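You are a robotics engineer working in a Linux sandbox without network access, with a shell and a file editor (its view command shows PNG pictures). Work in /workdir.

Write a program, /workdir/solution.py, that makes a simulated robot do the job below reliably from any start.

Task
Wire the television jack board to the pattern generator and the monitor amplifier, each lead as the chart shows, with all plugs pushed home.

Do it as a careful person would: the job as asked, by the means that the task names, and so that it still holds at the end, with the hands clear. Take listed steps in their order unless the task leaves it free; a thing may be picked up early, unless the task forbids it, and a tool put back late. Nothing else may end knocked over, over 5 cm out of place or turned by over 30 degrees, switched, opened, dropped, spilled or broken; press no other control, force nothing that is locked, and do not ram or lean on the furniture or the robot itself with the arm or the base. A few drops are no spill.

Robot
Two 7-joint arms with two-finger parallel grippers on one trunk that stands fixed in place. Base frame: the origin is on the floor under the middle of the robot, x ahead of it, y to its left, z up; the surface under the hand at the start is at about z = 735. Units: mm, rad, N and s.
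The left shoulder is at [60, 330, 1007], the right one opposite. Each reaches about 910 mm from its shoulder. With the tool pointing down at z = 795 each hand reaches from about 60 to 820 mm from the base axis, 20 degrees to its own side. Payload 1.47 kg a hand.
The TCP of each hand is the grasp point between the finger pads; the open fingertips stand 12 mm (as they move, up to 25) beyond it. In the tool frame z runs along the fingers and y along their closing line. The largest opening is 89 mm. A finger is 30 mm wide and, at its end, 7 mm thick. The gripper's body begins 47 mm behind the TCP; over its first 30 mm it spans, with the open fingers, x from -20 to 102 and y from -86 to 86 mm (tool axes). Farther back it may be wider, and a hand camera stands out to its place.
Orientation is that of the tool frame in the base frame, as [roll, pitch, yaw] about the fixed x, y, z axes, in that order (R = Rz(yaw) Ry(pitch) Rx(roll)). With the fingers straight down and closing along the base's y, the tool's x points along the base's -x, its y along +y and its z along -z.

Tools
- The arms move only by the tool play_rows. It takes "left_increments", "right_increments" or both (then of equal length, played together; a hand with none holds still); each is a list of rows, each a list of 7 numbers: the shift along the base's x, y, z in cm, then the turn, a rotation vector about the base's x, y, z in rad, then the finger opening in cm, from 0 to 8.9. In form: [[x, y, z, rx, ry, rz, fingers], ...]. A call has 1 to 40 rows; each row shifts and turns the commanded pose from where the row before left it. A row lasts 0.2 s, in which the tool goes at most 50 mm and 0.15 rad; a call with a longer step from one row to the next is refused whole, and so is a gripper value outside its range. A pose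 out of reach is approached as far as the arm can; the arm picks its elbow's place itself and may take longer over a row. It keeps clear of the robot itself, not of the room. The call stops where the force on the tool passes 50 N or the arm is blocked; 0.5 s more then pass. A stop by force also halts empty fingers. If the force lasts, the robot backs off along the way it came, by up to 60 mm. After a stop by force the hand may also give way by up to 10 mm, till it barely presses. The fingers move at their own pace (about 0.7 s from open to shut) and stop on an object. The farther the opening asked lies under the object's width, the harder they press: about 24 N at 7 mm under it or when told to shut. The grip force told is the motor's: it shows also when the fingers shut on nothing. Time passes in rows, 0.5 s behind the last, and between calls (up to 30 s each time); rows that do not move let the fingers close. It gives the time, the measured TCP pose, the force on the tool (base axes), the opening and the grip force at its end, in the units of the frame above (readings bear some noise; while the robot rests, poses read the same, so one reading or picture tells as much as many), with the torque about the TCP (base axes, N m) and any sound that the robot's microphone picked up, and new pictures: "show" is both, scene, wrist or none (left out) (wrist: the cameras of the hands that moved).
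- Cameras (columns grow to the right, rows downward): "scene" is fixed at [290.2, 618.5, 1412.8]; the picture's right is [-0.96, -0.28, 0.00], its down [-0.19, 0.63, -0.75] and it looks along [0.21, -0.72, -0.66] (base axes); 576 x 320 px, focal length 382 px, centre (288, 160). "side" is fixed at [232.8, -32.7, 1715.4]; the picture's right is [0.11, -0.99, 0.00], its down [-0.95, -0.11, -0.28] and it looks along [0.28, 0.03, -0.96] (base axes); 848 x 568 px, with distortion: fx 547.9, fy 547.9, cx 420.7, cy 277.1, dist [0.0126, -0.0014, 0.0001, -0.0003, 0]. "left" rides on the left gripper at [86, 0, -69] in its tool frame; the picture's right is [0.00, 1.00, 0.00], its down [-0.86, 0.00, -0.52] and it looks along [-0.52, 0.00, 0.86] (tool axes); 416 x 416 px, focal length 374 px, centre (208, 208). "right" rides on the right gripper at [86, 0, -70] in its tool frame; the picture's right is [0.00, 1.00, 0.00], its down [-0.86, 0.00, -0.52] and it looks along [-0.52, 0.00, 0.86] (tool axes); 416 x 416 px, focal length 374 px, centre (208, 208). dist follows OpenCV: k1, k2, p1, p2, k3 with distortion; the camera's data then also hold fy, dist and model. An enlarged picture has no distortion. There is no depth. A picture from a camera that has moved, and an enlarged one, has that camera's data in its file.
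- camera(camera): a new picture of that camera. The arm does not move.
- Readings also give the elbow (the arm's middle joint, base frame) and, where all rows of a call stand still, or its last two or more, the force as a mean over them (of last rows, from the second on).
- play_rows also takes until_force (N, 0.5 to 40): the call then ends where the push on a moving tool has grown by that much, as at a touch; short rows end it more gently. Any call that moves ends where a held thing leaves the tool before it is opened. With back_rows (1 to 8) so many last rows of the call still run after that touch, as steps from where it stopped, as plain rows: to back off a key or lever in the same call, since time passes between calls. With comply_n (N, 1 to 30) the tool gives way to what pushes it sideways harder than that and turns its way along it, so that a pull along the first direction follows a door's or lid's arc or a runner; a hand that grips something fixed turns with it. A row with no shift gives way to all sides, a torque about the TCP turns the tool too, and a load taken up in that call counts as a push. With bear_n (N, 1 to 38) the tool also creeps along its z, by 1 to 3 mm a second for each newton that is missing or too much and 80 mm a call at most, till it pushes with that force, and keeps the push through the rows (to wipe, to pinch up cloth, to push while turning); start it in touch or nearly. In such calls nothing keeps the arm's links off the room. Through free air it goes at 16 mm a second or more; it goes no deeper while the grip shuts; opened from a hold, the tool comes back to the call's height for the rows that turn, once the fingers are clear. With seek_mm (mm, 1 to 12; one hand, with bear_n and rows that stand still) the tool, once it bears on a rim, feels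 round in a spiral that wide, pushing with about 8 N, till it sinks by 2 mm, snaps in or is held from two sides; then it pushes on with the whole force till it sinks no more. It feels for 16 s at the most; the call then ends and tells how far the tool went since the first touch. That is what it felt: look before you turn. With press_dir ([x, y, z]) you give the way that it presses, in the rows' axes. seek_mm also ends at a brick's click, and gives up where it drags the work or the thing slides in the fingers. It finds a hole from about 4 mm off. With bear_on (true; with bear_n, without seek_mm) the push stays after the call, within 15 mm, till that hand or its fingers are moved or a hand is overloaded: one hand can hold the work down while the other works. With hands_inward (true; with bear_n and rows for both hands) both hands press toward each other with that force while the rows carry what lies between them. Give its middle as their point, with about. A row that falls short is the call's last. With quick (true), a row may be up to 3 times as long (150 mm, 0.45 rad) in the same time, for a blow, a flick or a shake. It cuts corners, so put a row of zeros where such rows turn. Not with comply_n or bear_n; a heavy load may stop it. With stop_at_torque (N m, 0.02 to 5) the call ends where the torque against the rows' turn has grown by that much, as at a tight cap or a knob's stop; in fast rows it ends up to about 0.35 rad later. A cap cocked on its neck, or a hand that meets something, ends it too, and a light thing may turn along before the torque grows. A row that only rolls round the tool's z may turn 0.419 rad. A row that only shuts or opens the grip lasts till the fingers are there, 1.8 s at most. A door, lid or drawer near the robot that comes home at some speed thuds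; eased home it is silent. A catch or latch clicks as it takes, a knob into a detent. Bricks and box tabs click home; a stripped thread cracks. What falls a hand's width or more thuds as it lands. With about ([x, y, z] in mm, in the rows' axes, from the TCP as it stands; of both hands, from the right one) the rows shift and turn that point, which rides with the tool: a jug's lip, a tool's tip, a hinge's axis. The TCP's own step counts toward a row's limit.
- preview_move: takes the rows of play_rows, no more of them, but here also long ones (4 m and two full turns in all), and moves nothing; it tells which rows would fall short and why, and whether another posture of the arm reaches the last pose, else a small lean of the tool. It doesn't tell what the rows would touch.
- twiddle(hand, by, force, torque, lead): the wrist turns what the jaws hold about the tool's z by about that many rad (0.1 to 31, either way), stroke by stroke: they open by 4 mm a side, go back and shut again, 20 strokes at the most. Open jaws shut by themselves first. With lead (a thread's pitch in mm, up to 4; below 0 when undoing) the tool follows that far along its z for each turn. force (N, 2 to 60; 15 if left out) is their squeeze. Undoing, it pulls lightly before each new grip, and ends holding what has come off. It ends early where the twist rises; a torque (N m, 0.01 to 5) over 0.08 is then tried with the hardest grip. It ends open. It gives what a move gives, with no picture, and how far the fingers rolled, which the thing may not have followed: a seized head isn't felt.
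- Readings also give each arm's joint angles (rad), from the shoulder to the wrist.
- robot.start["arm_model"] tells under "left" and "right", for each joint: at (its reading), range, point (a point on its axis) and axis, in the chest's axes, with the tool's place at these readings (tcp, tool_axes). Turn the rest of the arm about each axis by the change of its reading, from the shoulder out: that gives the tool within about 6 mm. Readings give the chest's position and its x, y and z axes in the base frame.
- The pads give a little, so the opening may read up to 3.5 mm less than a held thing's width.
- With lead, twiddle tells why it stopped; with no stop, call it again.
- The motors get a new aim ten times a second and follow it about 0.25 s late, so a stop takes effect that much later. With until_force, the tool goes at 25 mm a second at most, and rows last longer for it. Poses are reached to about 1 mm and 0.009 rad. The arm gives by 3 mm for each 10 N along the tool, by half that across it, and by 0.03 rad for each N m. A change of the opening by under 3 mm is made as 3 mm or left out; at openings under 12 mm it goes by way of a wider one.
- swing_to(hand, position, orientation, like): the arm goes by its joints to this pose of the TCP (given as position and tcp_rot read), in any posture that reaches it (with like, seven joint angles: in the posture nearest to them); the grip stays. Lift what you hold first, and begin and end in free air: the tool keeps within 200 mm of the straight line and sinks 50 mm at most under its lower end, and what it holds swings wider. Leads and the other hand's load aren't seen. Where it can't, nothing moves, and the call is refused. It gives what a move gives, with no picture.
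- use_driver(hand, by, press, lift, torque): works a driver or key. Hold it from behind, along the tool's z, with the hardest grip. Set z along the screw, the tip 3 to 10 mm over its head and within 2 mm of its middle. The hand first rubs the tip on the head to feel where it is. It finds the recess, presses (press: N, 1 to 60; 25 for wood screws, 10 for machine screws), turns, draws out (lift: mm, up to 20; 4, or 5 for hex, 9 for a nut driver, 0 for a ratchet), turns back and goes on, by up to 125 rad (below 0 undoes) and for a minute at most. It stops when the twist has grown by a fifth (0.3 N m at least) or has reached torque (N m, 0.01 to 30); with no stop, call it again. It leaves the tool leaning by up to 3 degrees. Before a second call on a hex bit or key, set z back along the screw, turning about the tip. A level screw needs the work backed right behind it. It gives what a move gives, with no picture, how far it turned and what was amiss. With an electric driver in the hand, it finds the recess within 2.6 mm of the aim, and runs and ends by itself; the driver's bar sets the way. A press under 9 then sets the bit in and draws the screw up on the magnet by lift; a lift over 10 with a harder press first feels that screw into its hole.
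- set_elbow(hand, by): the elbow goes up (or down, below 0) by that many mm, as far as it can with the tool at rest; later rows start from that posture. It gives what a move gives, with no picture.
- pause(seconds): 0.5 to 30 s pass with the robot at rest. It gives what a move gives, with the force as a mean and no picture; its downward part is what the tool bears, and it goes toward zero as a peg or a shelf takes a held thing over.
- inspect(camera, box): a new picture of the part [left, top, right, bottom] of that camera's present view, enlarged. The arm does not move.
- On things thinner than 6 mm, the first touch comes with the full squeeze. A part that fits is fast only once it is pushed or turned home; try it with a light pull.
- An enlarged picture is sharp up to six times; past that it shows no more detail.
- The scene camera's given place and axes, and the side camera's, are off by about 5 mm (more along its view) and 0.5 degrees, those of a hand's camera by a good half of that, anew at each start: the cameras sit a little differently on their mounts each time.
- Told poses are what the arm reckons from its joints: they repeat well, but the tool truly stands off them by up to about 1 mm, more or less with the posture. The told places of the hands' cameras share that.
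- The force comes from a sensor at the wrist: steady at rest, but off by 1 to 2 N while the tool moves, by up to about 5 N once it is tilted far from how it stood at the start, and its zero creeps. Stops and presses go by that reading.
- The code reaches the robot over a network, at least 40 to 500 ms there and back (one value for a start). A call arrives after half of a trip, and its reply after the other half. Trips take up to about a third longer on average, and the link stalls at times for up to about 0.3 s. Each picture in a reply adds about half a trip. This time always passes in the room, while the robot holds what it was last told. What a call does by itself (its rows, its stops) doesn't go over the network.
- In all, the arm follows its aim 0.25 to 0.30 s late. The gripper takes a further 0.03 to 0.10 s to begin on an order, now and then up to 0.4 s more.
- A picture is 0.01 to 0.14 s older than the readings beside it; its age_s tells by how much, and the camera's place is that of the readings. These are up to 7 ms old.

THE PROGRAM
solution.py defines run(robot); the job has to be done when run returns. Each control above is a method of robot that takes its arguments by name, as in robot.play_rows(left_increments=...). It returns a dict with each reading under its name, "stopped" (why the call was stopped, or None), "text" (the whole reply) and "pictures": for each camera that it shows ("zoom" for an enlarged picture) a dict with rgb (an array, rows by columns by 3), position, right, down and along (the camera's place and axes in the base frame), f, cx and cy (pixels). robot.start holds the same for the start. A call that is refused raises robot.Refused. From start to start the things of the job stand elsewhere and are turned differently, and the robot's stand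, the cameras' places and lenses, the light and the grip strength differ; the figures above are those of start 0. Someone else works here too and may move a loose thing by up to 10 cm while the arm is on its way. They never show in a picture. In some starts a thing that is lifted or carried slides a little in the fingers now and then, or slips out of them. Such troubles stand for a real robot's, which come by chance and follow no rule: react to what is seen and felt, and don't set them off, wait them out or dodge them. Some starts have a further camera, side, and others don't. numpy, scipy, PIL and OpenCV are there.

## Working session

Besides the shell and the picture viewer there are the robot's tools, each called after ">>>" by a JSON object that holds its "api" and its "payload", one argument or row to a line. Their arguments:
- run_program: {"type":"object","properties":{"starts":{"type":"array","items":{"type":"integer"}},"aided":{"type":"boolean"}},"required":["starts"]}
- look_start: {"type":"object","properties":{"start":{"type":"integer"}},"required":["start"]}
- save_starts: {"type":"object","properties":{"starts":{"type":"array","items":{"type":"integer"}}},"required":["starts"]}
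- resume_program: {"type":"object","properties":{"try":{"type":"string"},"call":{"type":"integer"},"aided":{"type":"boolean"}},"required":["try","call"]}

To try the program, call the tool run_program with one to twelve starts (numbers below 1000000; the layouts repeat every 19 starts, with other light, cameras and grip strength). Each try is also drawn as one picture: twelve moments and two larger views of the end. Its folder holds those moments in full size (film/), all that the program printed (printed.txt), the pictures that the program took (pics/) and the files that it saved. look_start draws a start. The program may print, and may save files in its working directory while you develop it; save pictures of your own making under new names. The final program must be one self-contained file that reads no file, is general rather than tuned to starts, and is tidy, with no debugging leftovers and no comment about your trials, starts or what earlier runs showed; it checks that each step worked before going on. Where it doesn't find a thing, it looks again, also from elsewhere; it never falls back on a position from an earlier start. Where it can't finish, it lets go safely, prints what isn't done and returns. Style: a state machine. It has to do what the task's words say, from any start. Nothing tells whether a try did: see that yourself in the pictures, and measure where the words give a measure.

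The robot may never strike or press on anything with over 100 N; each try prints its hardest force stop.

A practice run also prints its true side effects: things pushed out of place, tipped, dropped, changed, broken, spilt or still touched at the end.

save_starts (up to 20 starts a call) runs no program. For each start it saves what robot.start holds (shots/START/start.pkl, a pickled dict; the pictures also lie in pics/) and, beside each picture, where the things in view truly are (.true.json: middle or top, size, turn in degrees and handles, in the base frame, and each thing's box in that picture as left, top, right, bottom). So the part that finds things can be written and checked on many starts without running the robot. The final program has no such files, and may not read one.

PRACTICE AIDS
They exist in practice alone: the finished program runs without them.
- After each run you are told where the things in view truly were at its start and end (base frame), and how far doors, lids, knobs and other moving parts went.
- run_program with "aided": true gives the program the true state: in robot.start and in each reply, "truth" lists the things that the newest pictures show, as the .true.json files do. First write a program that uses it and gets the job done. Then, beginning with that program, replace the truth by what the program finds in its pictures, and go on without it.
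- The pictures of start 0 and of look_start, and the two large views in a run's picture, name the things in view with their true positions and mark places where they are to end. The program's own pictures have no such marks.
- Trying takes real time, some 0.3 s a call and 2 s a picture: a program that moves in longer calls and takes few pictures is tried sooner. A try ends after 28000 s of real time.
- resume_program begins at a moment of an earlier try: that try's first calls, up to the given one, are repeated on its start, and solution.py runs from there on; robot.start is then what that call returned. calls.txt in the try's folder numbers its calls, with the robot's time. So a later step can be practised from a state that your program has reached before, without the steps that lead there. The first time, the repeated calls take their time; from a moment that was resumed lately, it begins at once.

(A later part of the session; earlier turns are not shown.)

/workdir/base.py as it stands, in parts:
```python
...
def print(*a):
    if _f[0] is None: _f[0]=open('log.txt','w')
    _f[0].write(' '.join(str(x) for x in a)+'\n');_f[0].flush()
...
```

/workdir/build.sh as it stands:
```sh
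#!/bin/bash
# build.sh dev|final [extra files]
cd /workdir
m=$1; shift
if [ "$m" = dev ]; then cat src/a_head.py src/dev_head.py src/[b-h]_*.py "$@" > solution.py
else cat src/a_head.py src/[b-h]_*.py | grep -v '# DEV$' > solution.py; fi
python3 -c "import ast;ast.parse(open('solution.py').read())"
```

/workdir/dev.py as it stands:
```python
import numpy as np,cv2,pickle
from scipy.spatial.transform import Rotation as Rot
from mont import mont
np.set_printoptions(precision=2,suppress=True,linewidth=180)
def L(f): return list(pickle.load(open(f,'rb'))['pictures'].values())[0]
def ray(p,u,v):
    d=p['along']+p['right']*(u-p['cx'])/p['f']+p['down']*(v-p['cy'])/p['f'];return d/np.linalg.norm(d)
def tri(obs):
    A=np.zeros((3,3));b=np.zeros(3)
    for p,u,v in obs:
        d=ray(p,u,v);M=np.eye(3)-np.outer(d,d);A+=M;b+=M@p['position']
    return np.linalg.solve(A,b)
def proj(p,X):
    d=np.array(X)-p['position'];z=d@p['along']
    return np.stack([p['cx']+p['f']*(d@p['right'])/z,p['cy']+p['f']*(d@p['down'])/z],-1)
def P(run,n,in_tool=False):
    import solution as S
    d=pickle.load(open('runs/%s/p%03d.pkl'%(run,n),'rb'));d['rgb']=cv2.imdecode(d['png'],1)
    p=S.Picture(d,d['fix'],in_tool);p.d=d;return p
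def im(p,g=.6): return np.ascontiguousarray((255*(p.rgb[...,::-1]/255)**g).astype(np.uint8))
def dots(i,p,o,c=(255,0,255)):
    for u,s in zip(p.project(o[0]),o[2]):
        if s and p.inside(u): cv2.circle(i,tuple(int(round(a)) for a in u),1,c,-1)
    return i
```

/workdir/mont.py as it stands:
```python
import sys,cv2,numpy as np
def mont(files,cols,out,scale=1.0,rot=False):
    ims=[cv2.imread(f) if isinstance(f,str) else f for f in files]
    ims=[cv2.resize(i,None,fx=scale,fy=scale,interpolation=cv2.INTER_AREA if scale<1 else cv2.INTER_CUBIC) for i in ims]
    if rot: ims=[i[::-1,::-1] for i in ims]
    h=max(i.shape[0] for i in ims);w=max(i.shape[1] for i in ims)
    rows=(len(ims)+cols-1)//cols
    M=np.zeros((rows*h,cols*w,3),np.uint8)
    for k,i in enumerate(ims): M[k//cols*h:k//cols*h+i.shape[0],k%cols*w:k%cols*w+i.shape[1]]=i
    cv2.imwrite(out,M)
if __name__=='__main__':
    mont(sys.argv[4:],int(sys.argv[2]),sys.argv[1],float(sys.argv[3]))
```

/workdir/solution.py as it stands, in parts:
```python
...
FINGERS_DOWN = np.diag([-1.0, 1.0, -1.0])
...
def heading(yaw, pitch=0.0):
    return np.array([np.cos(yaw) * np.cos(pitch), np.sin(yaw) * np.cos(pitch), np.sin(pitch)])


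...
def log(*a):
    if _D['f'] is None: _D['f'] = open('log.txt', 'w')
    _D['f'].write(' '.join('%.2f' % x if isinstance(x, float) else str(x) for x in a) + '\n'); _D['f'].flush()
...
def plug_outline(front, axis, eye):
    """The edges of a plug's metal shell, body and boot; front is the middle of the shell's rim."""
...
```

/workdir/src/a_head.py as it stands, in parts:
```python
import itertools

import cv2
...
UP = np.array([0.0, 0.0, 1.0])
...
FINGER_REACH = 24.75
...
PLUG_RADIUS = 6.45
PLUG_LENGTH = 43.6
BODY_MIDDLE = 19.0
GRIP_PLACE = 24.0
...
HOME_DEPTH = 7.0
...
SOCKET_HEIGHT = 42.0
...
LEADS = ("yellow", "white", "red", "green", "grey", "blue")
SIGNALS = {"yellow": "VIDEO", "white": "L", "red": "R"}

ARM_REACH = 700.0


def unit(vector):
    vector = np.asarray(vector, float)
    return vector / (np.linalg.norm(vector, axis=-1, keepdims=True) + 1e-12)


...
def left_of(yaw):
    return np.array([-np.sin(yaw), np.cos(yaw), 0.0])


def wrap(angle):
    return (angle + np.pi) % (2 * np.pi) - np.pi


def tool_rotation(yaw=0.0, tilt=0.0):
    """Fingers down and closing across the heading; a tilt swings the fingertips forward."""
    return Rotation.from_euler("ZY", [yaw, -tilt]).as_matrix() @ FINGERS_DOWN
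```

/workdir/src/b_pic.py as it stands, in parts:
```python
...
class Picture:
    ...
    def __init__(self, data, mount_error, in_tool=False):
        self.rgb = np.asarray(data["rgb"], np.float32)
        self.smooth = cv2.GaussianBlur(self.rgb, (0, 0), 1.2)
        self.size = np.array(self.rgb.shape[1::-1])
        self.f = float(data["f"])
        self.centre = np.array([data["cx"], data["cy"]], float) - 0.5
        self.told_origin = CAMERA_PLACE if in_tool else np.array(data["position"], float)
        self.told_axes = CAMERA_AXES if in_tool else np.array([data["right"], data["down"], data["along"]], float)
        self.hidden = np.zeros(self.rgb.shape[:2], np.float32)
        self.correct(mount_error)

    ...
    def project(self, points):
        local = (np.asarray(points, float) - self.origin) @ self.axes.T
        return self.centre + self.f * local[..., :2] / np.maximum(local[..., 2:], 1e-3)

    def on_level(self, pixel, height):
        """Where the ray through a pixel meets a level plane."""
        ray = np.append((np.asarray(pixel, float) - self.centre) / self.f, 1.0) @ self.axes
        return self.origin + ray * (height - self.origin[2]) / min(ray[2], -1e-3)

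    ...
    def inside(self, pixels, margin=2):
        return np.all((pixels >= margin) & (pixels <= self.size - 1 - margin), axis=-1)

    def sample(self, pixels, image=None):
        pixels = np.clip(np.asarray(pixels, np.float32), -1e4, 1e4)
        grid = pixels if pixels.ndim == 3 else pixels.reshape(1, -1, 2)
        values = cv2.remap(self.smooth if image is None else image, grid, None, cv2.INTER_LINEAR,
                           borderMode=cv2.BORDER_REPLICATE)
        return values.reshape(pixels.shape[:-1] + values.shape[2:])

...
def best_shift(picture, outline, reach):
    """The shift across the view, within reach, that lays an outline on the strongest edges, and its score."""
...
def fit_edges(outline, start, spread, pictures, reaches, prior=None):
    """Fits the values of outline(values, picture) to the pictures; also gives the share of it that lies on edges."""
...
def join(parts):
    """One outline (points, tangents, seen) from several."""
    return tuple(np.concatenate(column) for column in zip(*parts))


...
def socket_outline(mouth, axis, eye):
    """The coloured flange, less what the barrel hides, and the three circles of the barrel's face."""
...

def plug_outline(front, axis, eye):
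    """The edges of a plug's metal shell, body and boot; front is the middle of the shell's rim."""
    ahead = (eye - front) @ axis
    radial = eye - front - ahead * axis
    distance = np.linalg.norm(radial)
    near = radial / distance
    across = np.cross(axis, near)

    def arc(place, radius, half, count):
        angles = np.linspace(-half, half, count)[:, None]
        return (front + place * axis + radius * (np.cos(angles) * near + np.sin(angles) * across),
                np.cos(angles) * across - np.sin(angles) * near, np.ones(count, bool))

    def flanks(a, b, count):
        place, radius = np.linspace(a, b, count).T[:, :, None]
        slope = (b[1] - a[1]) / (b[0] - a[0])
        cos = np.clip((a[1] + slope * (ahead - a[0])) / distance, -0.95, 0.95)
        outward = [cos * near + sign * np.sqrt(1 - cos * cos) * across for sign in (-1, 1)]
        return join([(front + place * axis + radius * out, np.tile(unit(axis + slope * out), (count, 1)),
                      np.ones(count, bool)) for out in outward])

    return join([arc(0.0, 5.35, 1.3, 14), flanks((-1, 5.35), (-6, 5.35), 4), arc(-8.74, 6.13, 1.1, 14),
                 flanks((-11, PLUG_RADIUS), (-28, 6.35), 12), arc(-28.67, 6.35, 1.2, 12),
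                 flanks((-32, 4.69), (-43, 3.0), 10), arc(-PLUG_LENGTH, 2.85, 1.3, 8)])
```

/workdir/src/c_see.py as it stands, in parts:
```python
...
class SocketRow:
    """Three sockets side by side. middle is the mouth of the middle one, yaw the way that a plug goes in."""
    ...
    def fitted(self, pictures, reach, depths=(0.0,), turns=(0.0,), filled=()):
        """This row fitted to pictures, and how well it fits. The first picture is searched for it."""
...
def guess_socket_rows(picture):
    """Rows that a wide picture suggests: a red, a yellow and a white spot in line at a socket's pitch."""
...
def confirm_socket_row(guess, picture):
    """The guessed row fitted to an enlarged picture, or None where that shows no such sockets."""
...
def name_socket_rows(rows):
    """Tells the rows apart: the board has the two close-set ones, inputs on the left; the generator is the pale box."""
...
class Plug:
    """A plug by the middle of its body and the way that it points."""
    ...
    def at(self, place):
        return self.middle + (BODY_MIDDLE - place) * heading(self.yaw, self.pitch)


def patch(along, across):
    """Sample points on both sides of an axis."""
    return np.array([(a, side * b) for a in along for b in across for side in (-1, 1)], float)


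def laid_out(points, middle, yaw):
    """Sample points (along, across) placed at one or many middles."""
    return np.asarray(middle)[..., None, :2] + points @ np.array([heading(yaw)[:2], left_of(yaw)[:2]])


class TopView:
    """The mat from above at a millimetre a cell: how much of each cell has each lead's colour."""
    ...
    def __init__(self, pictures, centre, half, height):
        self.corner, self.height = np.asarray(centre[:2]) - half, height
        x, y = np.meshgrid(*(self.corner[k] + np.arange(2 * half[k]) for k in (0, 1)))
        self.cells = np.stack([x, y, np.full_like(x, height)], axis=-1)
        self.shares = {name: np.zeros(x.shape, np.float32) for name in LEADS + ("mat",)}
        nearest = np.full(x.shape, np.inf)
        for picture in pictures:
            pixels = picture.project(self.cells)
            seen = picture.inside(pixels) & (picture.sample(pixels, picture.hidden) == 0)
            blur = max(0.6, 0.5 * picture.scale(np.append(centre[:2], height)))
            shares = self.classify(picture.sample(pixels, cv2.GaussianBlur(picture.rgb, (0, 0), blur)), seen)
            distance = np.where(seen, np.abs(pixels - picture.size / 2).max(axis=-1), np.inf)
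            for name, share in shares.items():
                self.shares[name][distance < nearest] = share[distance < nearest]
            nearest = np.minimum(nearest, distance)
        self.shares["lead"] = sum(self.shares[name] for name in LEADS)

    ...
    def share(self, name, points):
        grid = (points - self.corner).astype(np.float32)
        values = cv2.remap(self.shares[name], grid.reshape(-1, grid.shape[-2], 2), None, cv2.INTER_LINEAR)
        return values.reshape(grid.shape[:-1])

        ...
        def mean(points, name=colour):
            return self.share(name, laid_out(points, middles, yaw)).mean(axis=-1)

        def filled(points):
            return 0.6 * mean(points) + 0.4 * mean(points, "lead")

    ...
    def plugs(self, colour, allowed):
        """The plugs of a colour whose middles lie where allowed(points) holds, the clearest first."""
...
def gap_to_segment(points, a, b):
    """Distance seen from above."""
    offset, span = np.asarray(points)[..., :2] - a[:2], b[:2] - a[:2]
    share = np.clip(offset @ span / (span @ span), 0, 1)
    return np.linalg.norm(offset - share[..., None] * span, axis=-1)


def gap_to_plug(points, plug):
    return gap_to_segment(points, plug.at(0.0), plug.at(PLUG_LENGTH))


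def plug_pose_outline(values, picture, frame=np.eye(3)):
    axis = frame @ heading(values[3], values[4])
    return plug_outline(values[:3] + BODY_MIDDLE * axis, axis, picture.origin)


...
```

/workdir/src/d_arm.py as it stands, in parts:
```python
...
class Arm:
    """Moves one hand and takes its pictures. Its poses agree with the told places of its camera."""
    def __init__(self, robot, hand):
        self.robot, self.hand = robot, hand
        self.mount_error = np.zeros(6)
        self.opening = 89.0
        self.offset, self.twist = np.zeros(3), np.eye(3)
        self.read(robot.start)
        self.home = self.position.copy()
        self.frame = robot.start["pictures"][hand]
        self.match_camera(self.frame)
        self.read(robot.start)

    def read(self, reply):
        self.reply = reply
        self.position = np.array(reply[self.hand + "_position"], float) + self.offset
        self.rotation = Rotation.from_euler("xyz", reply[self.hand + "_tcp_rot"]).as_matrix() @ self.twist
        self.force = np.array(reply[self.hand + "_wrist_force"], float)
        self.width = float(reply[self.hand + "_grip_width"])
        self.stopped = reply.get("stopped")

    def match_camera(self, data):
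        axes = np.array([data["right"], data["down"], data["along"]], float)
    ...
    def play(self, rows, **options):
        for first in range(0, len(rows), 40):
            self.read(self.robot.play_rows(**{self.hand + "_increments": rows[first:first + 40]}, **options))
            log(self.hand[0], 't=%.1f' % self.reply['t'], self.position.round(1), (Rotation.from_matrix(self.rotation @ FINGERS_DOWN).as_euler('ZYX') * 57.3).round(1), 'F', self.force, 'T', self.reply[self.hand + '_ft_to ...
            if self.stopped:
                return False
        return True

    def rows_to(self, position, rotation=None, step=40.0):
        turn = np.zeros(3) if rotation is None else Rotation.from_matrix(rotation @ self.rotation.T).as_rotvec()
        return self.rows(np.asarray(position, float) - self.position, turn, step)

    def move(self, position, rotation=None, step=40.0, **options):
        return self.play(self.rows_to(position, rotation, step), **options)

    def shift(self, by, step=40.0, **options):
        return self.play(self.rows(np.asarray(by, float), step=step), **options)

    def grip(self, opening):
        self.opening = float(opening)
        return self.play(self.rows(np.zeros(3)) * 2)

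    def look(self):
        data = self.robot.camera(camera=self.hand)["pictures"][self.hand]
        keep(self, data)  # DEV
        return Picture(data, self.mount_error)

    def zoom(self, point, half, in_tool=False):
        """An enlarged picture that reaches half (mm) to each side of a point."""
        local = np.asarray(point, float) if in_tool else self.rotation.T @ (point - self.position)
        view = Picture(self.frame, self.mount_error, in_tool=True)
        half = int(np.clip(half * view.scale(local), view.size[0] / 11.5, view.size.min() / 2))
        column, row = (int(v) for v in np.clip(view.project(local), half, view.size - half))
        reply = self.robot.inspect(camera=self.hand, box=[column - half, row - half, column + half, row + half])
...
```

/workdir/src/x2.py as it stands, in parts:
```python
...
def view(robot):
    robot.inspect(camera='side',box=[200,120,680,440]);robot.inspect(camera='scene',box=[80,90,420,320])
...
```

View /workdir/v/a.png

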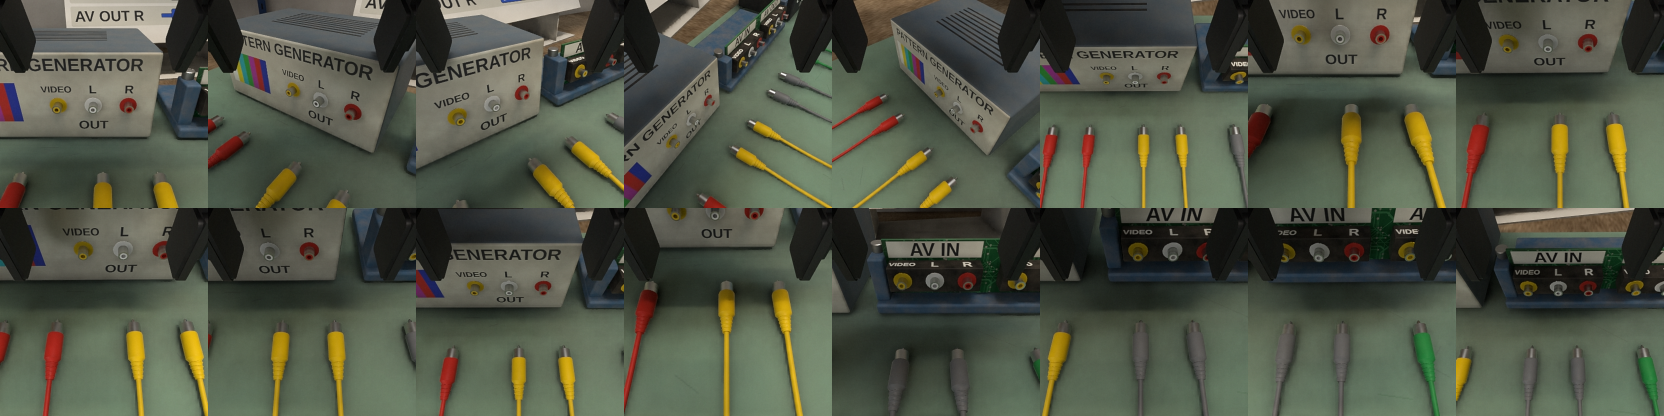

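```bash
cd /workdir && grep -v "pic " runs/006_start0/log.txt | sed -n 8,48p | sed 's/T \[[^]]*\]//' | cut -c1-130; grep -n -i "snap" runs/00[567]*/log.txt | cut -c1-170 | head -5
```

```text
socket [583.36  29.53 785.75  -0.01] -0.38 1.00
l t=14.1 [526.7 161.9 800.3] [-0.2  0.3 -0. ] F [ 0.  -0.2  0. ]  w 39.90 0.00  
runs/005_start0/log.txt:63:l t=35.5 [567.6 204.5 805.9] [-0.4  1.2  0. ] F [-22.3   0.6  13.8] T [0.05, 0.22, 0.03] w 13.30 24.00  {'heard': 'snap'}
runs/005_start0/log.txt:129:l t=58.7 [568.9 204.6 804.8] [-0.2  1.  -0.1] F [-16.9  -1.4   8. ] T [-0.03, 0.25, -0.02] w 13.30 24.10  {'heard': 'snap'}
runs/005_start0/log.txt:177:l t=83.0 [569.6 204.3 804.8] [-0.   1.2  0.4] F [-19.4   2.6   8.3] T [0.04, 0.33, 0.03] w 13.30 23.40  {'heard': 'snap'}
runs/005_start0/log.txt:223:l t=105.9 [570.2 204.6 804.3] [-0.5  1.4  0.3] F [-19.4   1.3  10.8] T [0.02, 0.25, 0.05] w 13.30 23.40  {'heard': 'snap'}
runs/005_start0/log.txt:271:l t=130.2 [570.5 204.1 804.4] [-0.2  1.3  0.7] F [-20.5   5.3   9.7] T [0.06, 0.33, 0.09] w 13.30 23.60  {'heard': 'snap'}
```

```bash
cd /workdir && grep -v "pic " runs/005_start0/log.txt | sed -n 8,54p | sed 's/T \[[^]]*\]//' | tr '\n' ' ' | sed 's/ l t=/\nt=/g' | cut -c1-190
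```

```text
plug [540.41 163.61 751.7 ] [-0.08  0.26] 0.91
t=11.9 [516.8 163.1 783.4] [ 0.1 -0.1 -0. ] F [0. 0. 0.]  w 22.00 0.10  
t=14.5 [517.3 163.5 769.3] [ 0.1 -0.1 -0. ] F [ 0.1 -0.2 -0.1]  w 22.00 0.10 stopped in row 9 (left hand): the force on the tool changed by as much as was asked; the c 
t=15.3 [516.7 163.5 770.4] [-0.  -0.1 -0. ] F [-0.1  0.1  0.3]  w 22.00 0.10  
t=16.6 [516.8 163.6 770.3] [ 0.1 -0.1 -0. ] F [-0.1  0.1  0. ]  w 13.30 23.20   expected [-23.55  -0.03  18.67] held [-24.19  -0.29  20.22] [-0.55  0.47] 0.70
t=18.4 [516.6 163.5 806.2] [ 0.1 -0.1 -0. ] F [-0.3 -0.2 -0.3]  w 13.30 24.00   held [-21.96  -0.17  18.47] [-0.32 -0.42] 0.74 OFFSE
t=19.7 [552.7 204.4 804.6] [-0.4  0.1 -0.2] F [0.3 0.1 0.2]  w 13.30 24.00  
t=20.6 [552.3 204.9 804.6] [-0.4 -0.  -0. ] F [ 0.   0.  -0.2]  w 13.30 24.10   held [-24.43  -0.11  20.37] [-0.17  0.68] 0.70
t=21.8 [553.3 205.1 804.3] [-0.4 -0.  -0. ] F [ 0.  -0.2 -0.2]  w 13.30 24.40         depth [-7.1  0.5 -0.2]
t=22.7 [554.9 204.5 804.6] [-0.4  0.1 -0. ] F [-1.6  0.2  1. ]  w 13.30 24.00         depth [-5.5 -0.1  0.1]
t=23.6 [555.9 204.8 805.1] [-0.4  0.1 -0. ] F [-4.5 -0.2  3.2]  w 13.30 23.60         depth [-4.5  0.2  0.6]
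t=24.5 [556.  204.7 805.1] [-0.3  0.2  0. ] F [-6.9  1.1  4.1]  w 13.30 24.10         depth [-4.4  0.1  0.6]
t=25.4 [556.1 204.7 805.3] [-0.4  0.5  0. ] F [-11.2   1.    6.6]  w 13.30 24.40         depth [-4.3  0.1  0.8]
t=26.4 [562.2 204.7 805.4] [-0.4 -0.1 -0.1] F [-0.6 -0.3  2.6]  w 13.30 24.50         depth [1.8 0.1 0.9]
t=27.4 [562.3 204.6 805.4] [-0.4 -0.  -0.1] F [-2.1 -0.3  3.6]  w 13.30 23.70         depth [ 1.9 -0.   0.9]
t=28.2 [563.4 204.8 805.4] [-0.4 -0.  -0.1] F [-2.6 -0.3  3.9]  w 13.30 23.80         depth [3.  0.2 0.9]
t=29.2 [563.9 204.8 805.6] [-0.4  0.1 -0. ] F [-4.2 -0.7  5. ]  w 13.30 24.20         depth [3.5 0.2 1.1]
t=30.1 [564.2 204.8 805.6] [-0.3  0.3  0. ] F [-8.2  0.4  6.7]  w 13.30 24.10         depth [3.8 0.2 1.1]
t=31.0 [564.3 204.9 805.6] [-0.4  0.4 -0. ] F [-13.9   0.7  10. ]  w 13.30 23.40         depth [3.9 0.3 1.1]
t=31.9 [564.5 204.9 805.5] [-0.4  0.6 -0. ] F [-15.7   0.3  10.7]  w 13.30 24.30         depth [4.1 0.3 1. ]
t=32.8 [564.8 204.7 805.6] [-0.4  0.8  0. ] F [-17.1   1.   10.1]  w 13.30 23.80         depth [4.4 0.1 1.1]
t=33.7 [566.4 204.4 805.5] [-0.4  0.9  0. ] F [-17.1   1.   10.6]  w 13.30 23.90         depth [ 6.  -0.2  1. ]
t=34.6 [566.5 204.4 805.5] [-0.4  1.   0. ] F [-19.2   0.9  11.5]  w 13.30 24.10         depth [ 6.1 -0.2  1. ]
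t=35.5 [567.6 204.5 805.9] [-0.4  1.2  0. ] F [-22.3   0.6  13.8]  w 13.30 24.00  {'heard': 'snap'}       depth [ 7.2 -0.1  1.4]
t=36.4 [568.  204.4 805.8] [-0.4  1.5  0.1] F [-23.8   1.7  13.8]  w 13.30 24.00         depth [ 7.6 -0.2  1.3] 
```

```bash
cd /workdir && grep -B1 held runs/005_start0/log.txt | head -9; python3 -c "
from dev import *
import solution as S
ims=[]
for n,v in ((9,[-24.19,-.29,20.22,-.01,.008]),(10,[-21.96,-.17,18.47,-.006,-.007]),(11,None)):
    p=P('005_start0',n,True);i=im(p)
    if v: dots(i,p,S.plug_outline(np.array(v[:3]),S.FINGERS_DOWN@S.heading(v[3],v[4]),p.origin))
    ims.append(i[::-1,::-1][:,90:330])
mont(ims,3,'v/a.png',2)"
```

```text
   pic 9
held [-24.19  -0.29  20.22] [-0.55  0.47] 0.70
--
   pic 10
held [-21.96  -0.17  18.47] [-0.32 -0.42] 0.74
--
   pic 11
held [-24.43  -0.11  20.37] [-0.17  0.68] 0.70
--
```

View /workdir/v/a.png

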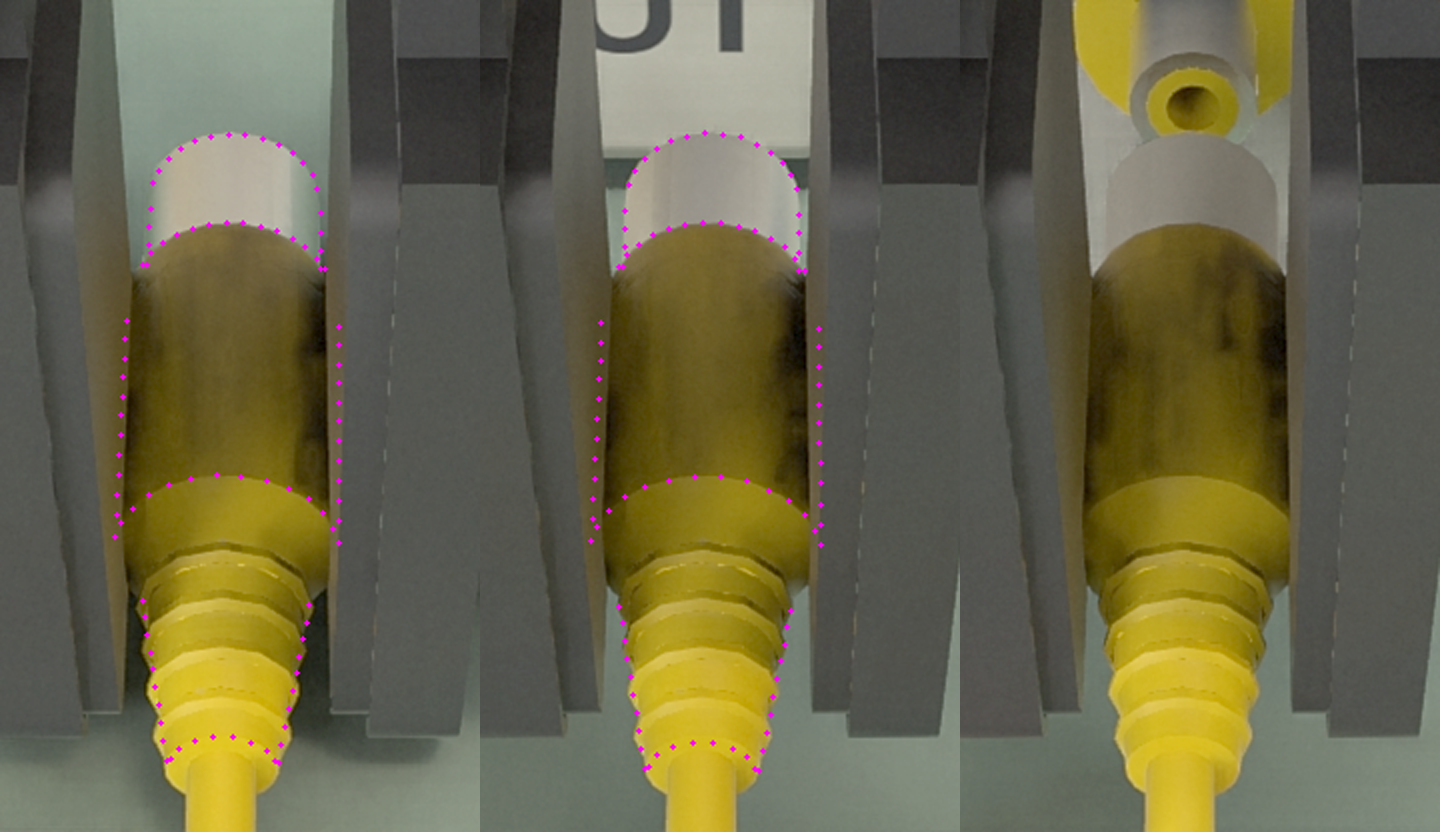

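```bash
cd /workdir && python3 - <<'E'
def sub(f,a,b):
    s=open(f).read();assert s.count(a)==1,(f,a,s.count(a));open(f,'w').write(s.replace(a,b))
sub('src/a_head.py','import itertools\n','import functools\nimport itertools\n')
sub('src/a_head.py','''SIGNALS = {"yellow": "VIDEO", "white": "L", "red": "R"}

ARM_REACH = 700.0
''','''RING_COLOURS = {"VIDEO": "yellow", "L": "white", "R": "red"}
DEVICES = ("GENERATOR", "AV IN", "AV OUT", "MONITOR")
SOCKETS = tuple(itertools.product(DEVICES, RING_COLOURS))

ARM_REACH = 690.0
WIDE_OPEN, PICK_OPENING, RELEASE_OPENING = 89.0, 20.0, 16.4
# Heights of the TCP over the mat: clear of the boxes, and clear of the plugs that are in.
FREE_HEIGHT, CARRY_HEIGHT = 130.0, 92.0


class Setback(Exception):
    """A step did not work out."""
''')
sub('src/b_pic.py','        self.hidden = np.zeros(self.rgb.shape[:2], np.float32)\n','')
sub('src/b_pic.py','def plug_outline(front, axis, eye):','def plug_outline(front, axis, eye, gripped=False):')
sub('src/b_pic.py','''    return join([arc(0.0, 5.35, 1.3, 14), flanks((-1, 5.35), (-6, 5.35), 4), arc(-8.74, 6.13, 1.1, 14),
                 flanks((-11, PLUG_RADIUS), (-28, 6.35), 12), arc(-28.67, 6.35, 1.2, 12),
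                 flanks((-32, 4.69), (-43, 3.0), 10), arc(-PLUG_LENGTH, 2.85, 1.3, 8)])
''','''    parts = [arc(0.0, 5.35, 1.3, 14), flanks((-1, 5.35), (-6, 5.35), 4), arc(-8.74, 6.13, 1.1, 14),
             arc(-28.67, 6.35, 1.1, 12), flanks((-32, 4.69), (-43, 3.0), 10), arc(-PLUG_LENGTH, 2.85, 1.3, 8)]
    return join(parts if gripped else parts + [flanks((-11, PLUG_RADIUS), (-28, 6.35), 12)])
''')
sub('src/c_see.py','''            seen = picture.inside(pixels) & (picture.sample(pixels, picture.hidden) == 0)
''','''            column, row = np.moveaxis(pixels / picture.size - 0.5, -1, 0)
            behind_fingers = (row > 0.1) & (np.abs(column) > 0.25)
            seen = picture.inside(pixels) & ~behind_fingers
''')
s=open('src/c_see.py').read()
a=s.index('def plug_pose_outline')
s=s[:a]+'''def plug_pose_outline(values, picture):
    axis = heading(values[3], values[4])
    return plug_outline(values[:3] + BODY_MIDDLE * axis, axis, picture.origin)


def fit_lying_plug(plug, pictures):
    """A plug that was seen from above, fitted to close pictures from two sides, and how well it fits."""
    start = np.append(plug.middle, [plug.yaw, 0.0])
    matrix, target = np.zeros((3, 3)), np.zeros(3)
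    for picture in pictures:
        seen_at = plug.middle + best_shift(picture, plug_pose_outline(start, picture), 4.5)[0]
        ray = unit(seen_at - picture.origin)
        across = np.eye(3) - np.outer(ray, ray)
        matrix, target = matrix + across, target + across @ seen_at
    start[:3] = np.linalg.solve(matrix + 0.002 * np.eye(3), target + 0.002 * plug.middle)
    values, quality = fit_edges(plug_pose_outline, start, [3, 3, 3, 0.1, 0.1], pictures, [1.5, 1.0, 0.7, 0.5, 0.35])
    return Plug(plug.colour, values[:3], values[3], values[4]), quality


def fit_held_plug(front, picture):
    """Where the front of a gripped plug is in the tool frame, how far the plug is pitched, and how well it fits."""
    def outline(values, view):
        return plug_outline(values[:3], FINGERS_DOWN @ heading(0.0, values[3]), view.origin, gripped=True)

    start = np.append(front + best_shift(picture, outline(np.append(front, 0.0), picture), 3.0)[0], 0.0)
    values, quality = fit_edges(outline, start, [0.1, 0.1, 0.1, 0.03], [picture], [1.0, 0.6, 0.4])
    log('held', front, '->', values[:3], values[3] * 57.3, quality)  # DEV
    return values[:3], values[3], quality


def fit_socket_ahead(mouth, yaw, picture):
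    """The mouth of a socket that is seen between the fingers over the held plug, and how well it fits."""
    def outline(values, view):
        points, tangents, seen = socket_outline(values, heading(yaw), view.origin)
        offset = points - values
        return points, tangents, seen & (np.abs(offset @ left_of(yaw)) < 5.5) & (offset[:, 2] > -2.0)

    seen_at = mouth + best_shift(picture, outline(mouth, picture), 2.0)[0]
    ray = seen_at - picture.origin
    start = seen_at + ray * ((mouth - seen_at) @ heading(yaw)) / (ray @ heading(yaw))
    return fit_edges(outline, start, [0.1, 0.1, 0.1], [picture], [0.5, 0.3])


def fit_seated_plug(mouth, yaw, picture):
    """How deep a plug's shell is on a socket, and how well a plug fits there."""
    def outline(values, view):
        return plug_outline(values, heading(yaw), view.origin)

    fronts = [mouth + depth * heading(yaw) for depth in np.arange(-3.0, HOME_DEPTH + 1, 2.0)]
    (shift, _), front = max(((best_shift(picture, outline(front, picture), 1.6), front) for front in fronts),
                            key=lambda trial: trial[0][1])
    front, quality = fit_edges(outline, front + shift, [0.1, 0.1, 0.1], [picture], [0.8, 0.5, 0.35])
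    return (picture.on_level(picture.project(front), mouth[2]) - mouth) @ heading(yaw), quality
'''
open('src/c_see.py','w').write(s)
sub('src/d_arm.py','''        self.opening = 89.0
''','''        self.side = 1 if hand == "left" else -1
        self.shoulder = np.array([60.0, 330.0 * self.side])
        self.opening = WIDE_OPEN
        self.socket_rows = {}
''')
sub('src/d_arm.py','        self.home = self.position.copy()\n','')
sub('src/d_arm.py','''        self.stopped = reply.get("stopped")
''','''        self.stopped = reply.get("stopped")
        self.heard = str(reply.get("heard"))
''')
sub('src/d_arm.py','''    def move(self, position, rotation=None, step=40.0, **options):
        return self.play(self.rows_to(position, rotation, step), **options)
''','''    def move(self, position, rotation=None, step=40.0, **options):
        arrived = self.play(self.rows_to(position, rotation, step), **options)
        if not arrived or np.linalg.norm(self.position - position) > 8.0:
            raise Setback("the %s hand did not get to its place" % self.hand)

    def settle(self, position, rotation):
        """Takes out what is left of the error after a move."""
        for gain in (1.0, 0.7, 0.6):
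            error = position - self.position
            turn = Rotation.from_matrix(rotation @ self.rotation.T).as_rotvec()
            turn *= np.linalg.norm(turn) > 0.008
            if np.linalg.norm(error) < 0.45 and not turn.any():
                return
            self.play(self.rows(gain * error, gain * turn))

    def stretch(self, point):
        return np.linalg.norm(point[..., :2] - self.shoulder, axis=-1)

    def can_turn(self, yaw):
        return -0.8 < wrap(yaw) * self.side < 2.0
''')
sub('src/d_arm.py','''    def rows_to(self, position, rotation=None, step=40.0):
        turn = np.zeros(3) if rotation is None else Rotation.from_matrix(rotation @ self.rotation.T).as_rotvec()
        return self.rows(np.asarray(position, float) - self.position, turn, step)

''','')
sub('src/d_arm.py','''        arrived = self.play(self.rows_to(position, rotation, step), **options)
''','''        turn = np.zeros(3) if rotation is None else Rotation.from_matrix(rotation @ self.rotation.T).as_rotvec()
        arrived = self.play(self.rows(np.asarray(position, float) - self.position, turn, step), **options)
''')
E
cat > src/f_bench.py <<'E'


# ---------------------------------------------------------------- the bench and the order of work

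class Bench:
    """Where the sockets are, which of them are filled, and what room that leaves on the mat."""

    FINGERS = patch((-16, -8, 0, 8, 16), (10, 17))
    GRIPPER = patch((-102, 20), (86,))
    ROOM = patch(range(-32, 29, 4), range(1, 28, 2))

    def __init__(self, rows):
        self.rows, self.filled = rows, set()
        self.yaw = np.mean([row.yaw for row in rows.values()])
        self.ahead, self.left = heading(self.yaw), left_of(self.yaw)
        self.origin = np.mean([row.middle for row in rows.values()], axis=0) - SOCKET_HEIGHT * UP

    def point(self, back, left, up):
        return self.origin - back * self.ahead + left * self.left + up * UP

    def over(self, point, up):
        return np.array([point[0], point[1], self.origin[2] + up])

    def room_ahead(self, points):
        """How far points lie before the foremost sockets."""
        return min(row.middle @ self.ahead for row in self.rows.values()) - points[..., :2] @ self.ahead[:2]

    def slot(self, socket):
        return self.rows[socket[0]].rings[RING_COLOURS[socket[1]]]

    def mouth(self, socket):
        return self.rows[socket[0]].mouth(self.slot(socket))

    def overhang(self, points, socket):
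        """How much the cord from a socket would be in the way of picking up a plug there, from 0 to 4."""
        gap = gap_to_segment(points, self.mouth(socket), self.mouth(socket) - 140 * self.ahead)
        return np.clip((30 - gap) / 10, 0, 2) ** 2

    def hand_fits(self, place, yaw, loose):
        """Whether the fingers can go down to the mat there without meeting the boxes or other plugs."""
        fingers = laid_out(self.FINGERS, place, yaw)
        seated = [Plug(None, self.mouth(socket) - (BODY_MIDDLE - HOME_DEPTH) * self.ahead, self.yaw)
                  for socket in self.filled]
        return (self.room_ahead(laid_out(self.GRIPPER, place, yaw)).min() > 0 and self.room_ahead(fingers).min() > 12
                and all(gap_to_plug(fingers, plug).min() > 8 for plug in loose)
                and all(gap_to_plug(fingers, plug).min() > 11 for plug in seated))

    def next_move(self, plugs, wiring):
        """The plug and socket that begin the order in which cords cover and drag the waiting plugs least."""
        cover = {(plug, socket): self.overhang(plug.middle, socket) for plug in plugs for socket in SOCKETS}
        way = {(plug, socket): np.linalg.norm(plug.middle - self.mouth(socket)) for plug, socket in cover}

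        @functools.lru_cache(maxsize=None)
        def best(waiting, filled):
            options = []
            for socket in SOCKETS:
                ends = sorted((plug for plug in waiting if plug.colour == wiring[socket]), key=lambda p: way[p, socket])
                if socket in filled or not ends:
                    continue
                cost = sum(cover[ends[0], other] for other in filled)
                cost += sum((way[other, socket] / 250) ** 4 for other in ends[1:])
                cost += 0.2 * (self.slot(socket) == 0 and sum(other[0] == socket[0] for other in filled) == 2)
                options.append((cost + best(waiting - {ends[0]}, filled | {socket})[0], ends[0], socket))
            return min(options, key=lambda option: option[0], default=(0.0, None, None))

        return best(frozenset(plugs), frozenset(self.filled))[1:]

    def free_spot(self, view, plug, others, arms, goal):
        """A place on the mat for a plug: bare, in reach of the arms, clear of cords to come, and near the goal."""
        spots = np.array([self.point(back, left, PLUG_RADIUS) for back in range(66, 150, 12)
                          for left in range(-340, 341, 4)])
        room = laid_out(self.ROOM, spots, self.yaw)
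        cost = 20 * (1 - view.share("mat", room) - 0.8 * view.share(plug.colour, room)).mean(axis=1)
        cost += sum(self.overhang(spots, socket) * (1.0 if socket in self.filled else 0.3) for socket in SOCKETS)
        cost += sum(10.0 * (gap_to_plug(room, other).min(axis=1) < 7) for other in others)
        cost += sum(100.0 * (arm.stretch(spots) > ARM_REACH - 15) for arm in arms)
        return spots[np.argmin(cost + np.linalg.norm(spots - goal, axis=1) / 150)]
E
cat > src/h_job.py <<'E'


# ---------------------------------------------------------------- the state machine

class Job:
    """Each state does one step, checks it and returns the next state. A Setback leads to recover."""

    SEARCH_PLACES = ((430, 160), (490, 250), (380, 130), (540, 140), (360, 290), (300, 170))
    SURVEY_PLACES = ((182, 150), (270, 150), (200, 290), (130, 140))
    MOST_PICKS, MOST_SETBACKS = 45, 25

    def __init__(self, robot):
        self.robot = robot
        self.arms = [Arm(robot, "left"), Arm(robot, "right")]
        self.bench = self.wiring = self.view = None
        self.loose = []
        self.plug = self.socket = self.spot = self.held = None
        self.calibrated = False
        self.picks = self.setbacks = 0

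    def run(self):
        state = self.find_sockets
        while state:
            log('==', state.__name__)  # DEV
            try:
                state = state()
            except (Setback, self.robot.Refused) as trouble:
                log('SETBACK', trouble)  # DEV
                self.setbacks += 1
                if state == self.finish:
                    print("Could not clear the hands:", trouble)
                    return
                state = self.recover if self.setbacks < self.MOST_SETBACKS else self.finish

    # -- moving about

    @property
    def arm(self):
        """The arm that works, or that worked last."""
        return self.arms[0]

    def take_turn(self, arm):
        if arm is not self.arm:
            self.arms.reverse()
        self.park(self.arms[1])

    def rise(self, arm, height):
        if self.bench and arm.position[2] < self.bench.origin[2] + height - 5:
            arm.move(self.bench.over(arm.position, height), step=20.0)

    def fly(self, arm, position, rotation):
        """Takes an empty hand to a place over the bench, opening it on the way."""
        self.rise(arm, FREE_HEIGHT)
        arm.opening = WIDE_OPEN
        if np.linalg.norm(arm.position - position) > 3 or not np.allclose(arm.rotation, rotation, atol=0.03):
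            arm.move(position, rotation)

    def park(self, arm):
        self.fly(arm, np.array([330.0, 430.0 * arm.side, 1020.0]), tool_rotation())

    def others(self):
        return [plug for plug in self.loose if plug is not self.plug]

    # -- getting to know the bench

    def find_sockets(self):
        rows = []
        for (x, y), arm in itertools.product(self.SEARCH_PLACES, self.arms):
            self.fly(arm, np.array([x, y * arm.side, 1030.0]), tool_rotation(tilt=0.25))
            for guess in guess_socket_rows(arm.look()):
                if all(np.linalg.norm((guess.middle - row.middle)[:2]) > 60 for row in rows):
                    row = confirm_socket_row(guess, arm.zoom(guess.middle, 50))
                    rows += [row] if row else []
            if name_socket_rows(rows):
                self.bench = Bench(name_socket_rows(rows))
                return self.read_chart if self.calibrated else self.calibrate
        return self.finish

    def calibrate(self):
        for arm in self.arms:
            for back, left in ((182, 165), (205, 195), (160, 140)):
                self.fly(arm, self.bench.point(back, left * arm.side, FREE_HEIGHT), tool_rotation())
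                if arm.calibrate():
                    break
            else:
                return self.finish
        self.calibrated = True
        return self.find_sockets

    def read_chart(self):
        arm = self.arm  # DEV
        self.take_turn(arm)  # DEV
        self.fly(arm, self.bench.point(130, 30, 330), tool_rotation(tilt=0.65)); arm.look()  # DEV
        self.wiring = dict(zip(SOCKETS, LEADS[:3] * 2 + LEADS[3:] * 2))
        return self.measure_sockets

    def measure_sockets(self):
        """Each arm measures the rows in its reach from the posture in which it will plug them."""
        rows = {}
        for arm in list(self.arms):
            self.take_turn(arm)
            arm.socket_rows = {}
            for device, row in self.bench.rows.items():
                places = [row.mouth(slot) - 38 * heading(row.yaw) + 25 * UP for slot in (0, arm.side)]
                places = [place for place in places if arm.stretch(place) < ARM_REACH]
                if not places:
                    continue
                self.fly(arm, self.bench.over(places[0], FREE_HEIGHT), tool_rotation(row.yaw))
                arm.move(places[0], step=20.0)
                row, _ = row.fitted([arm.zoom(row.middle, 48)], 5.0, np.arange(-9, 10, 3), (-0.04, 0.0, 0.04))
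                row, quality = row.fitted([arm.zoom(row.mouth(slot) + 4 * heading(row.yaw), 13)
                                           for slot in (0, -1, 1)], 1.0)
                log('measured', arm.hand, device, row.middle, row.yaw * 57.3, quality, row.middle - self.bench.rows[device].middle)  # DEV
                if quality < 0.7:
                    self.setbacks += 5
                    return self.find_sockets if self.setbacks < self.MOST_SETBACKS else self.finish
                arm.socket_rows[device] = rows[device] = row
        self.bench = Bench({**self.bench.rows, **rows})
        return self.survey

    # -- choosing the next plug

    def survey(self):
        """Looks over the mat, from more places while a plug is missing."""
        bench = self.bench
        wanted = [self.wiring[socket] for socket in SOCKETS if socket not in bench.filled]
        if not wanted:
            return self.check_plugs
        if self.picks >= self.MOST_PICKS:
            return self.finish
        pictures = []
        for back, left in self.SURVEY_PLACES:
            for arm in self.arms:
                self.fly(arm, bench.point(back, left * arm.side, 270), tool_rotation(bench.yaw))
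                pictures.append(arm.look())
            self.view = TopView(pictures, bench.point(150, 0, 0), np.array([210, 470]), bench.origin[2] + PLUG_RADIUS)
            self.loose = [plug for colour in LEADS if colour in wanted for plug in
                          self.view.plugs(colour, lambda point: bench.room_ahead(point) > 3)[:wanted.count(colour)]]
            log('loose', ' | '.join('%s %d %d %d %.2f' % (p.colour, *p.middle[:2], p.yaw * 57.3, p.score) for p in self.loose))  # DEV
            if len(self.loose) == len(wanted):
                break
        return self.choose if self.loose else self.finish

    def choose(self):
        """Takes the next plug to its socket, unless one has first to be laid elsewhere or drawn into the open."""
        bench = self.bench
        self.picks += 1
        self.plug, self.socket = bench.next_move(self.loose, self.wiring)
        self.spot = None
        target = bench.mouth(self.socket) - (GRIP_PLACE - HOME_DEPTH) * bench.ahead
        pluggers = [arm for arm in self.arms if self.socket[0] in arm.socket_rows and arm.stretch(target) < ARM_REACH]
        in_the_way = [plug for plug in self.others() if bench.overhang(plug.middle, self.socket) > 1.7]
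        if in_the_way:
            self.plug, pluggers = in_the_way[0], []
            target = self.plug.middle
        place = self.plug.at(GRIP_PLACE)
        pickers = [arm for arm in self.arms if arm.stretch(place) < ARM_REACH and arm.can_turn(self.plug.yaw)]
        log('CHOSE', self.plug.colour, self.plug.middle, self.socket, [a.hand for a in pickers], [a.hand for a in pluggers])  # DEV
        if not pickers or not bench.hand_fits(place, self.plug.yaw, self.others()):
            return self.draw_out
        arm = min(pickers, key=lambda arm: (arm not in pluggers, max(arm.stretch(place), arm.stretch(target))))
        if arm not in pluggers:
            self.spot = bench.free_spot(self.view, self.plug, self.others(), [arm] + pluggers, (place + target) / 2)
        self.take_turn(arm)
        return self.pick

    # -- handling a plug

    def touch_mat(self, arm):
        """Feels down till the fingertips or the plug meet the mat, and eases off it."""
        arm.shift(self.bench.over(arm.position, FINGER_REACH - 6) - arm.position, step=2.0, until_force=4.0)
        arm.shift(1.5 * UP)

    def pick(self):
        arm, bench, plug = self.arm, self.bench, self.plug
        inward = unit(bench.over(arm.shoulder, 0) - bench.over(plug.middle, 0))
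        pictures = []
        for side in (1, -1):
            place = plug.middle + 15 * inward + 30 * side * arm.side * left_of(plug.yaw)
            self.fly(arm, bench.over(place, FREE_HEIGHT), tool_rotation(plug.yaw))
            pictures.append(arm.zoom(plug.middle, 36))
        plug, quality = fit_lying_plug(plug, pictures)
        log('lying', plug.middle, plug.middle - self.plug.middle, plug.yaw * 57.3, plug.pitch * 57.3, quality)  # DEV
        if quality < 0.45:
            raise Setback("the plug is not where it was seen")
        place, rotation = bench.over(plug.at(GRIP_PLACE), FINGER_REACH + 17), tool_rotation(plug.yaw)
        arm.opening = PICK_OPENING
        arm.move(bench.over(place, FREE_HEIGHT - 10), rotation, step=15.0)
        arm.move(place, rotation, step=15.0)
        arm.settle(place, rotation)
        self.touch_mat(arm)
        arm.grip(0.0)
        if abs(arm.width - 2 * PLUG_RADIUS) > 2.0:
            raise Setback("the fingers did not close on the plug")
        self.held = arm.rotation.T @ (plug.at(0.0) - arm.position) * [1, 0, 1]
        retreat = 36 - bench.room_ahead(plug.at(0.0))
        if retreat > 0:
            arm.shift(8 * UP - (retreat + 6) * bench.ahead, step=10.0)
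        self.rise(arm, CARRY_HEIGHT)
        return self.carry if self.spot is None else self.lay_down

    def check_hold(self):
        """Looks at the plug in the fingers, and keeps up with small shifts of it."""
        if abs(self.arm.width - 2 * PLUG_RADIUS) > 2.0:
            raise Setback("the plug slipped out")
        front, pitch, quality = fit_held_plug(self.held, self.arm.zoom([-3, 0, 17], 24, in_tool=True))
        if quality < 0.4 or abs(pitch) > 0.07 or np.linalg.norm(front - self.held) > 2.2:
            raise Setback("the plug slid in the fingers")
        self.held = front

    def carry(self):
        """Brings the plug to just before its socket, and lines it up with what the camera sees there."""
        arm, bench = self.arm, self.bench
        row = arm.socket_rows[self.socket[0]]
        mouth, rotation = row.mouth(bench.slot(self.socket)), tool_rotation(row.yaw)
        before = -9.0 * heading(row.yaw)
        self.check_hold()
        arm.move(bench.over(mouth + before - rotation @ self.held, CARRY_HEIGHT), rotation, step=18.0)
        self.check_hold()
        arm.move(mouth + before - rotation @ self.held, rotation, step=5.0, until_force=8.0)
        self.check_hold()
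        self.mouth, quality = fit_socket_ahead(mouth, row.yaw, arm.zoom(mouth, 13))
        log('ahead', self.mouth - mouth, quality)  # DEV
        if quality < 0.5:
            raise Setback("the socket is not in plain view")
        return self.insert

    def push(self, axis, depth):
        """Pushes along the axis, giving way to side forces, till the plug snaps in or goes no farther."""
        arm = self.arm
        rest = arm.force
        arm.shift((HOME_DEPTH - 1 - depth()) * axis, step=1.5, until_force=4.0)
        snapped = False
        for _ in range(16):
            force = arm.force - rest
            thrust = -force @ axis
            log('     depth %.1f' % depth(), force)  # DEV
            snapped = "snap" in arm.heard
            if snapped or thrust > (26.0 if depth() > 2.0 else 12.0) or depth() > HOME_DEPTH + 3.0:
                break
            arm.shift(1.2 * axis + np.clip(0.15 * (force + thrust * axis), -0.8, 0.8))
        return snapped

    def ease_off(self, rest):
        for _ in range(3):
            if np.linalg.norm(self.arm.force - rest) > 3.0:
                self.arm.shift(0.17 * (self.arm.force - rest))

    def insert(self):
        arm = self.arm
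        yaw = arm.socket_rows[self.socket[0]].yaw
        axis, rotation = heading(yaw), tool_rotation(yaw)

        def depth():
            return (arm.position + arm.rotation @ self.held - self.mouth) @ axis

        for left, up in ((0, 0), (0, 1.3), (0, -1.3), (1.2, 0), (-1.2, 0)):
            arm.settle(self.mouth - 7 * axis + left * left_of(yaw) + up * UP - rotation @ self.held, rotation)
            rest = arm.force
            snapped = self.push(axis, depth)
            entered = depth() > 2.0
            self.ease_off(rest)
            log('INSERTED', self.socket, snapped, entered, (left, up), arm.position + arm.rotation @ self.held - self.mouth)  # DEV
            if snapped or entered:
                return self.release
            arm.shift((-7 - depth()) * axis, step=3.0)
        raise Setback("the plug did not enter its socket")

    def release(self):
        arm = self.arm
        arm.grip(RELEASE_OPENING)
        self.held = None
        self.bench.filled.add(self.socket)
        arm.move(arm.position + 20 * UP, step=5.0)
        self.rise(arm, FREE_HEIGHT)
        return self.judge(self.socket) or self.survey

    def judge(self, socket):
        """Looks at a filled socket; gives the state that puts it right, or None where the plug is home."""
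        row = self.arm.socket_rows[socket[0]]
        mouth = row.mouth(self.bench.slot(socket))
        depth, quality = fit_seated_plug(mouth, row.yaw, self.arm.zoom(mouth - 12 * heading(row.yaw), 30))
        log('JUDGE', socket, depth, quality)  # DEV
        return None

    def lay_down(self):
        arm, bench = self.arm, self.bench
        place = self.spot - (GRIP_PLACE - BODY_MIDDLE) * bench.ahead
        self.rise(arm, CARRY_HEIGHT)
        arm.move(bench.over(place, CARRY_HEIGHT), tool_rotation(bench.yaw), step=18.0)
        arm.move(bench.over(place, FINGER_REACH + 20), step=15.0)
        self.touch_mat(arm)
        arm.grip(PICK_OPENING)
        self.held = None
        return self.survey

    def draw_out(self):
        return self.finish

    def recover(self):
        """Lays down what is still in the fingers, and starts afresh from a look over the mat."""
        arm = self.arm
        if self.view is None:
            return self.find_sockets
        if self.held is not None and arm.width > 2.5:
            self.spot = self.bench.free_spot(self.view, self.plug, self.others(), [arm], arm.position)
            return self.lay_down
        self.held = None
        if arm.opening < RELEASE_OPENING:
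            arm.grip(RELEASE_OPENING)
        return self.survey

    # -- ending

    def check_plugs(self):
        return self.finish

    def finish(self):
        missing = [" ".join(socket) for socket in SOCKETS if not self.bench or socket not in self.bench.filled]
        print("Not plugged in: " + ", ".join(missing) if missing else "All six leads are plugged in.")
        for arm in self.arms:
            self.park(arm)


def run(robot):
    Job(robot).run()
E
./build.sh dev; cat > t_plan.py <<'E'
from dev import *
import solution as S,time
R=lambda y,p,r:S.SocketRow([584,y,786],0,p,dict(zip(r,(1,0,-1))))
o=('yellow','white','red')
B=S.Bench({'GENERATOR':R(173,32,o),'AV IN':R(30,28,o),'AV OUT':R(-71,28,o),'MONITOR':R(-214,32,('white','red','yellow'))})
W=dict(zip(S.SOCKETS,S.LEADS[:3]*2+S.LEADS[3:]*2))
pl=[S.Plug(c,[522,272-108*i-d,752],0) for i,c in enumerate('red yellow grey green white blue'.split()) for d in (0,44)]
while pl:
    t=time.time();p,s=B.next_move(pl,W);pl.remove(p)
    print(p.colour,p.middle[1],s,B.mouth(s)[1],[(q.colour,q.middle[1]) for q in pl if B.overhang(q.middle,s)>0],'%.2f'%(time.time()-t));B.filled.add(s)
E
python3 t_plan.py
```

```text
yellow 164.0 ('GENERATOR', 'VIDEO') 205.0 [('red', np.float64(228.0))] 0.14
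green -52.0 ('AV OUT', 'VIDEO') -43.0 [] 0.07
grey 12.0 ('AV OUT', 'L') -71.0 [('green', np.float64(-96.0))] 0.04
white -160.0 ('AV IN', 'L') 30.0 [('grey', np.float64(56.0))] 0.02
white -204.0 ('GENERATOR', 'L') 173.0 [] 0.01
grey 56.0 ('MONITOR', 'L') -182.0 [] 0.01
yellow 120.0 ('AV IN', 'VIDEO') 58.0 [] 0.00
blue -268.0 ('MONITOR', 'R') -214.0 [] 0.00
red 228.0 ('GENERATOR', 'R') 141.0 [] 0.00
red 272.0 ('AV IN', 'R') 2.0 [] 0.00
green -96.0 ('MONITOR', 'VIDEO') -246.0 [] 0.00
blue -312.0 ('AV OUT', 'R') -99.0 [] 0.00
```

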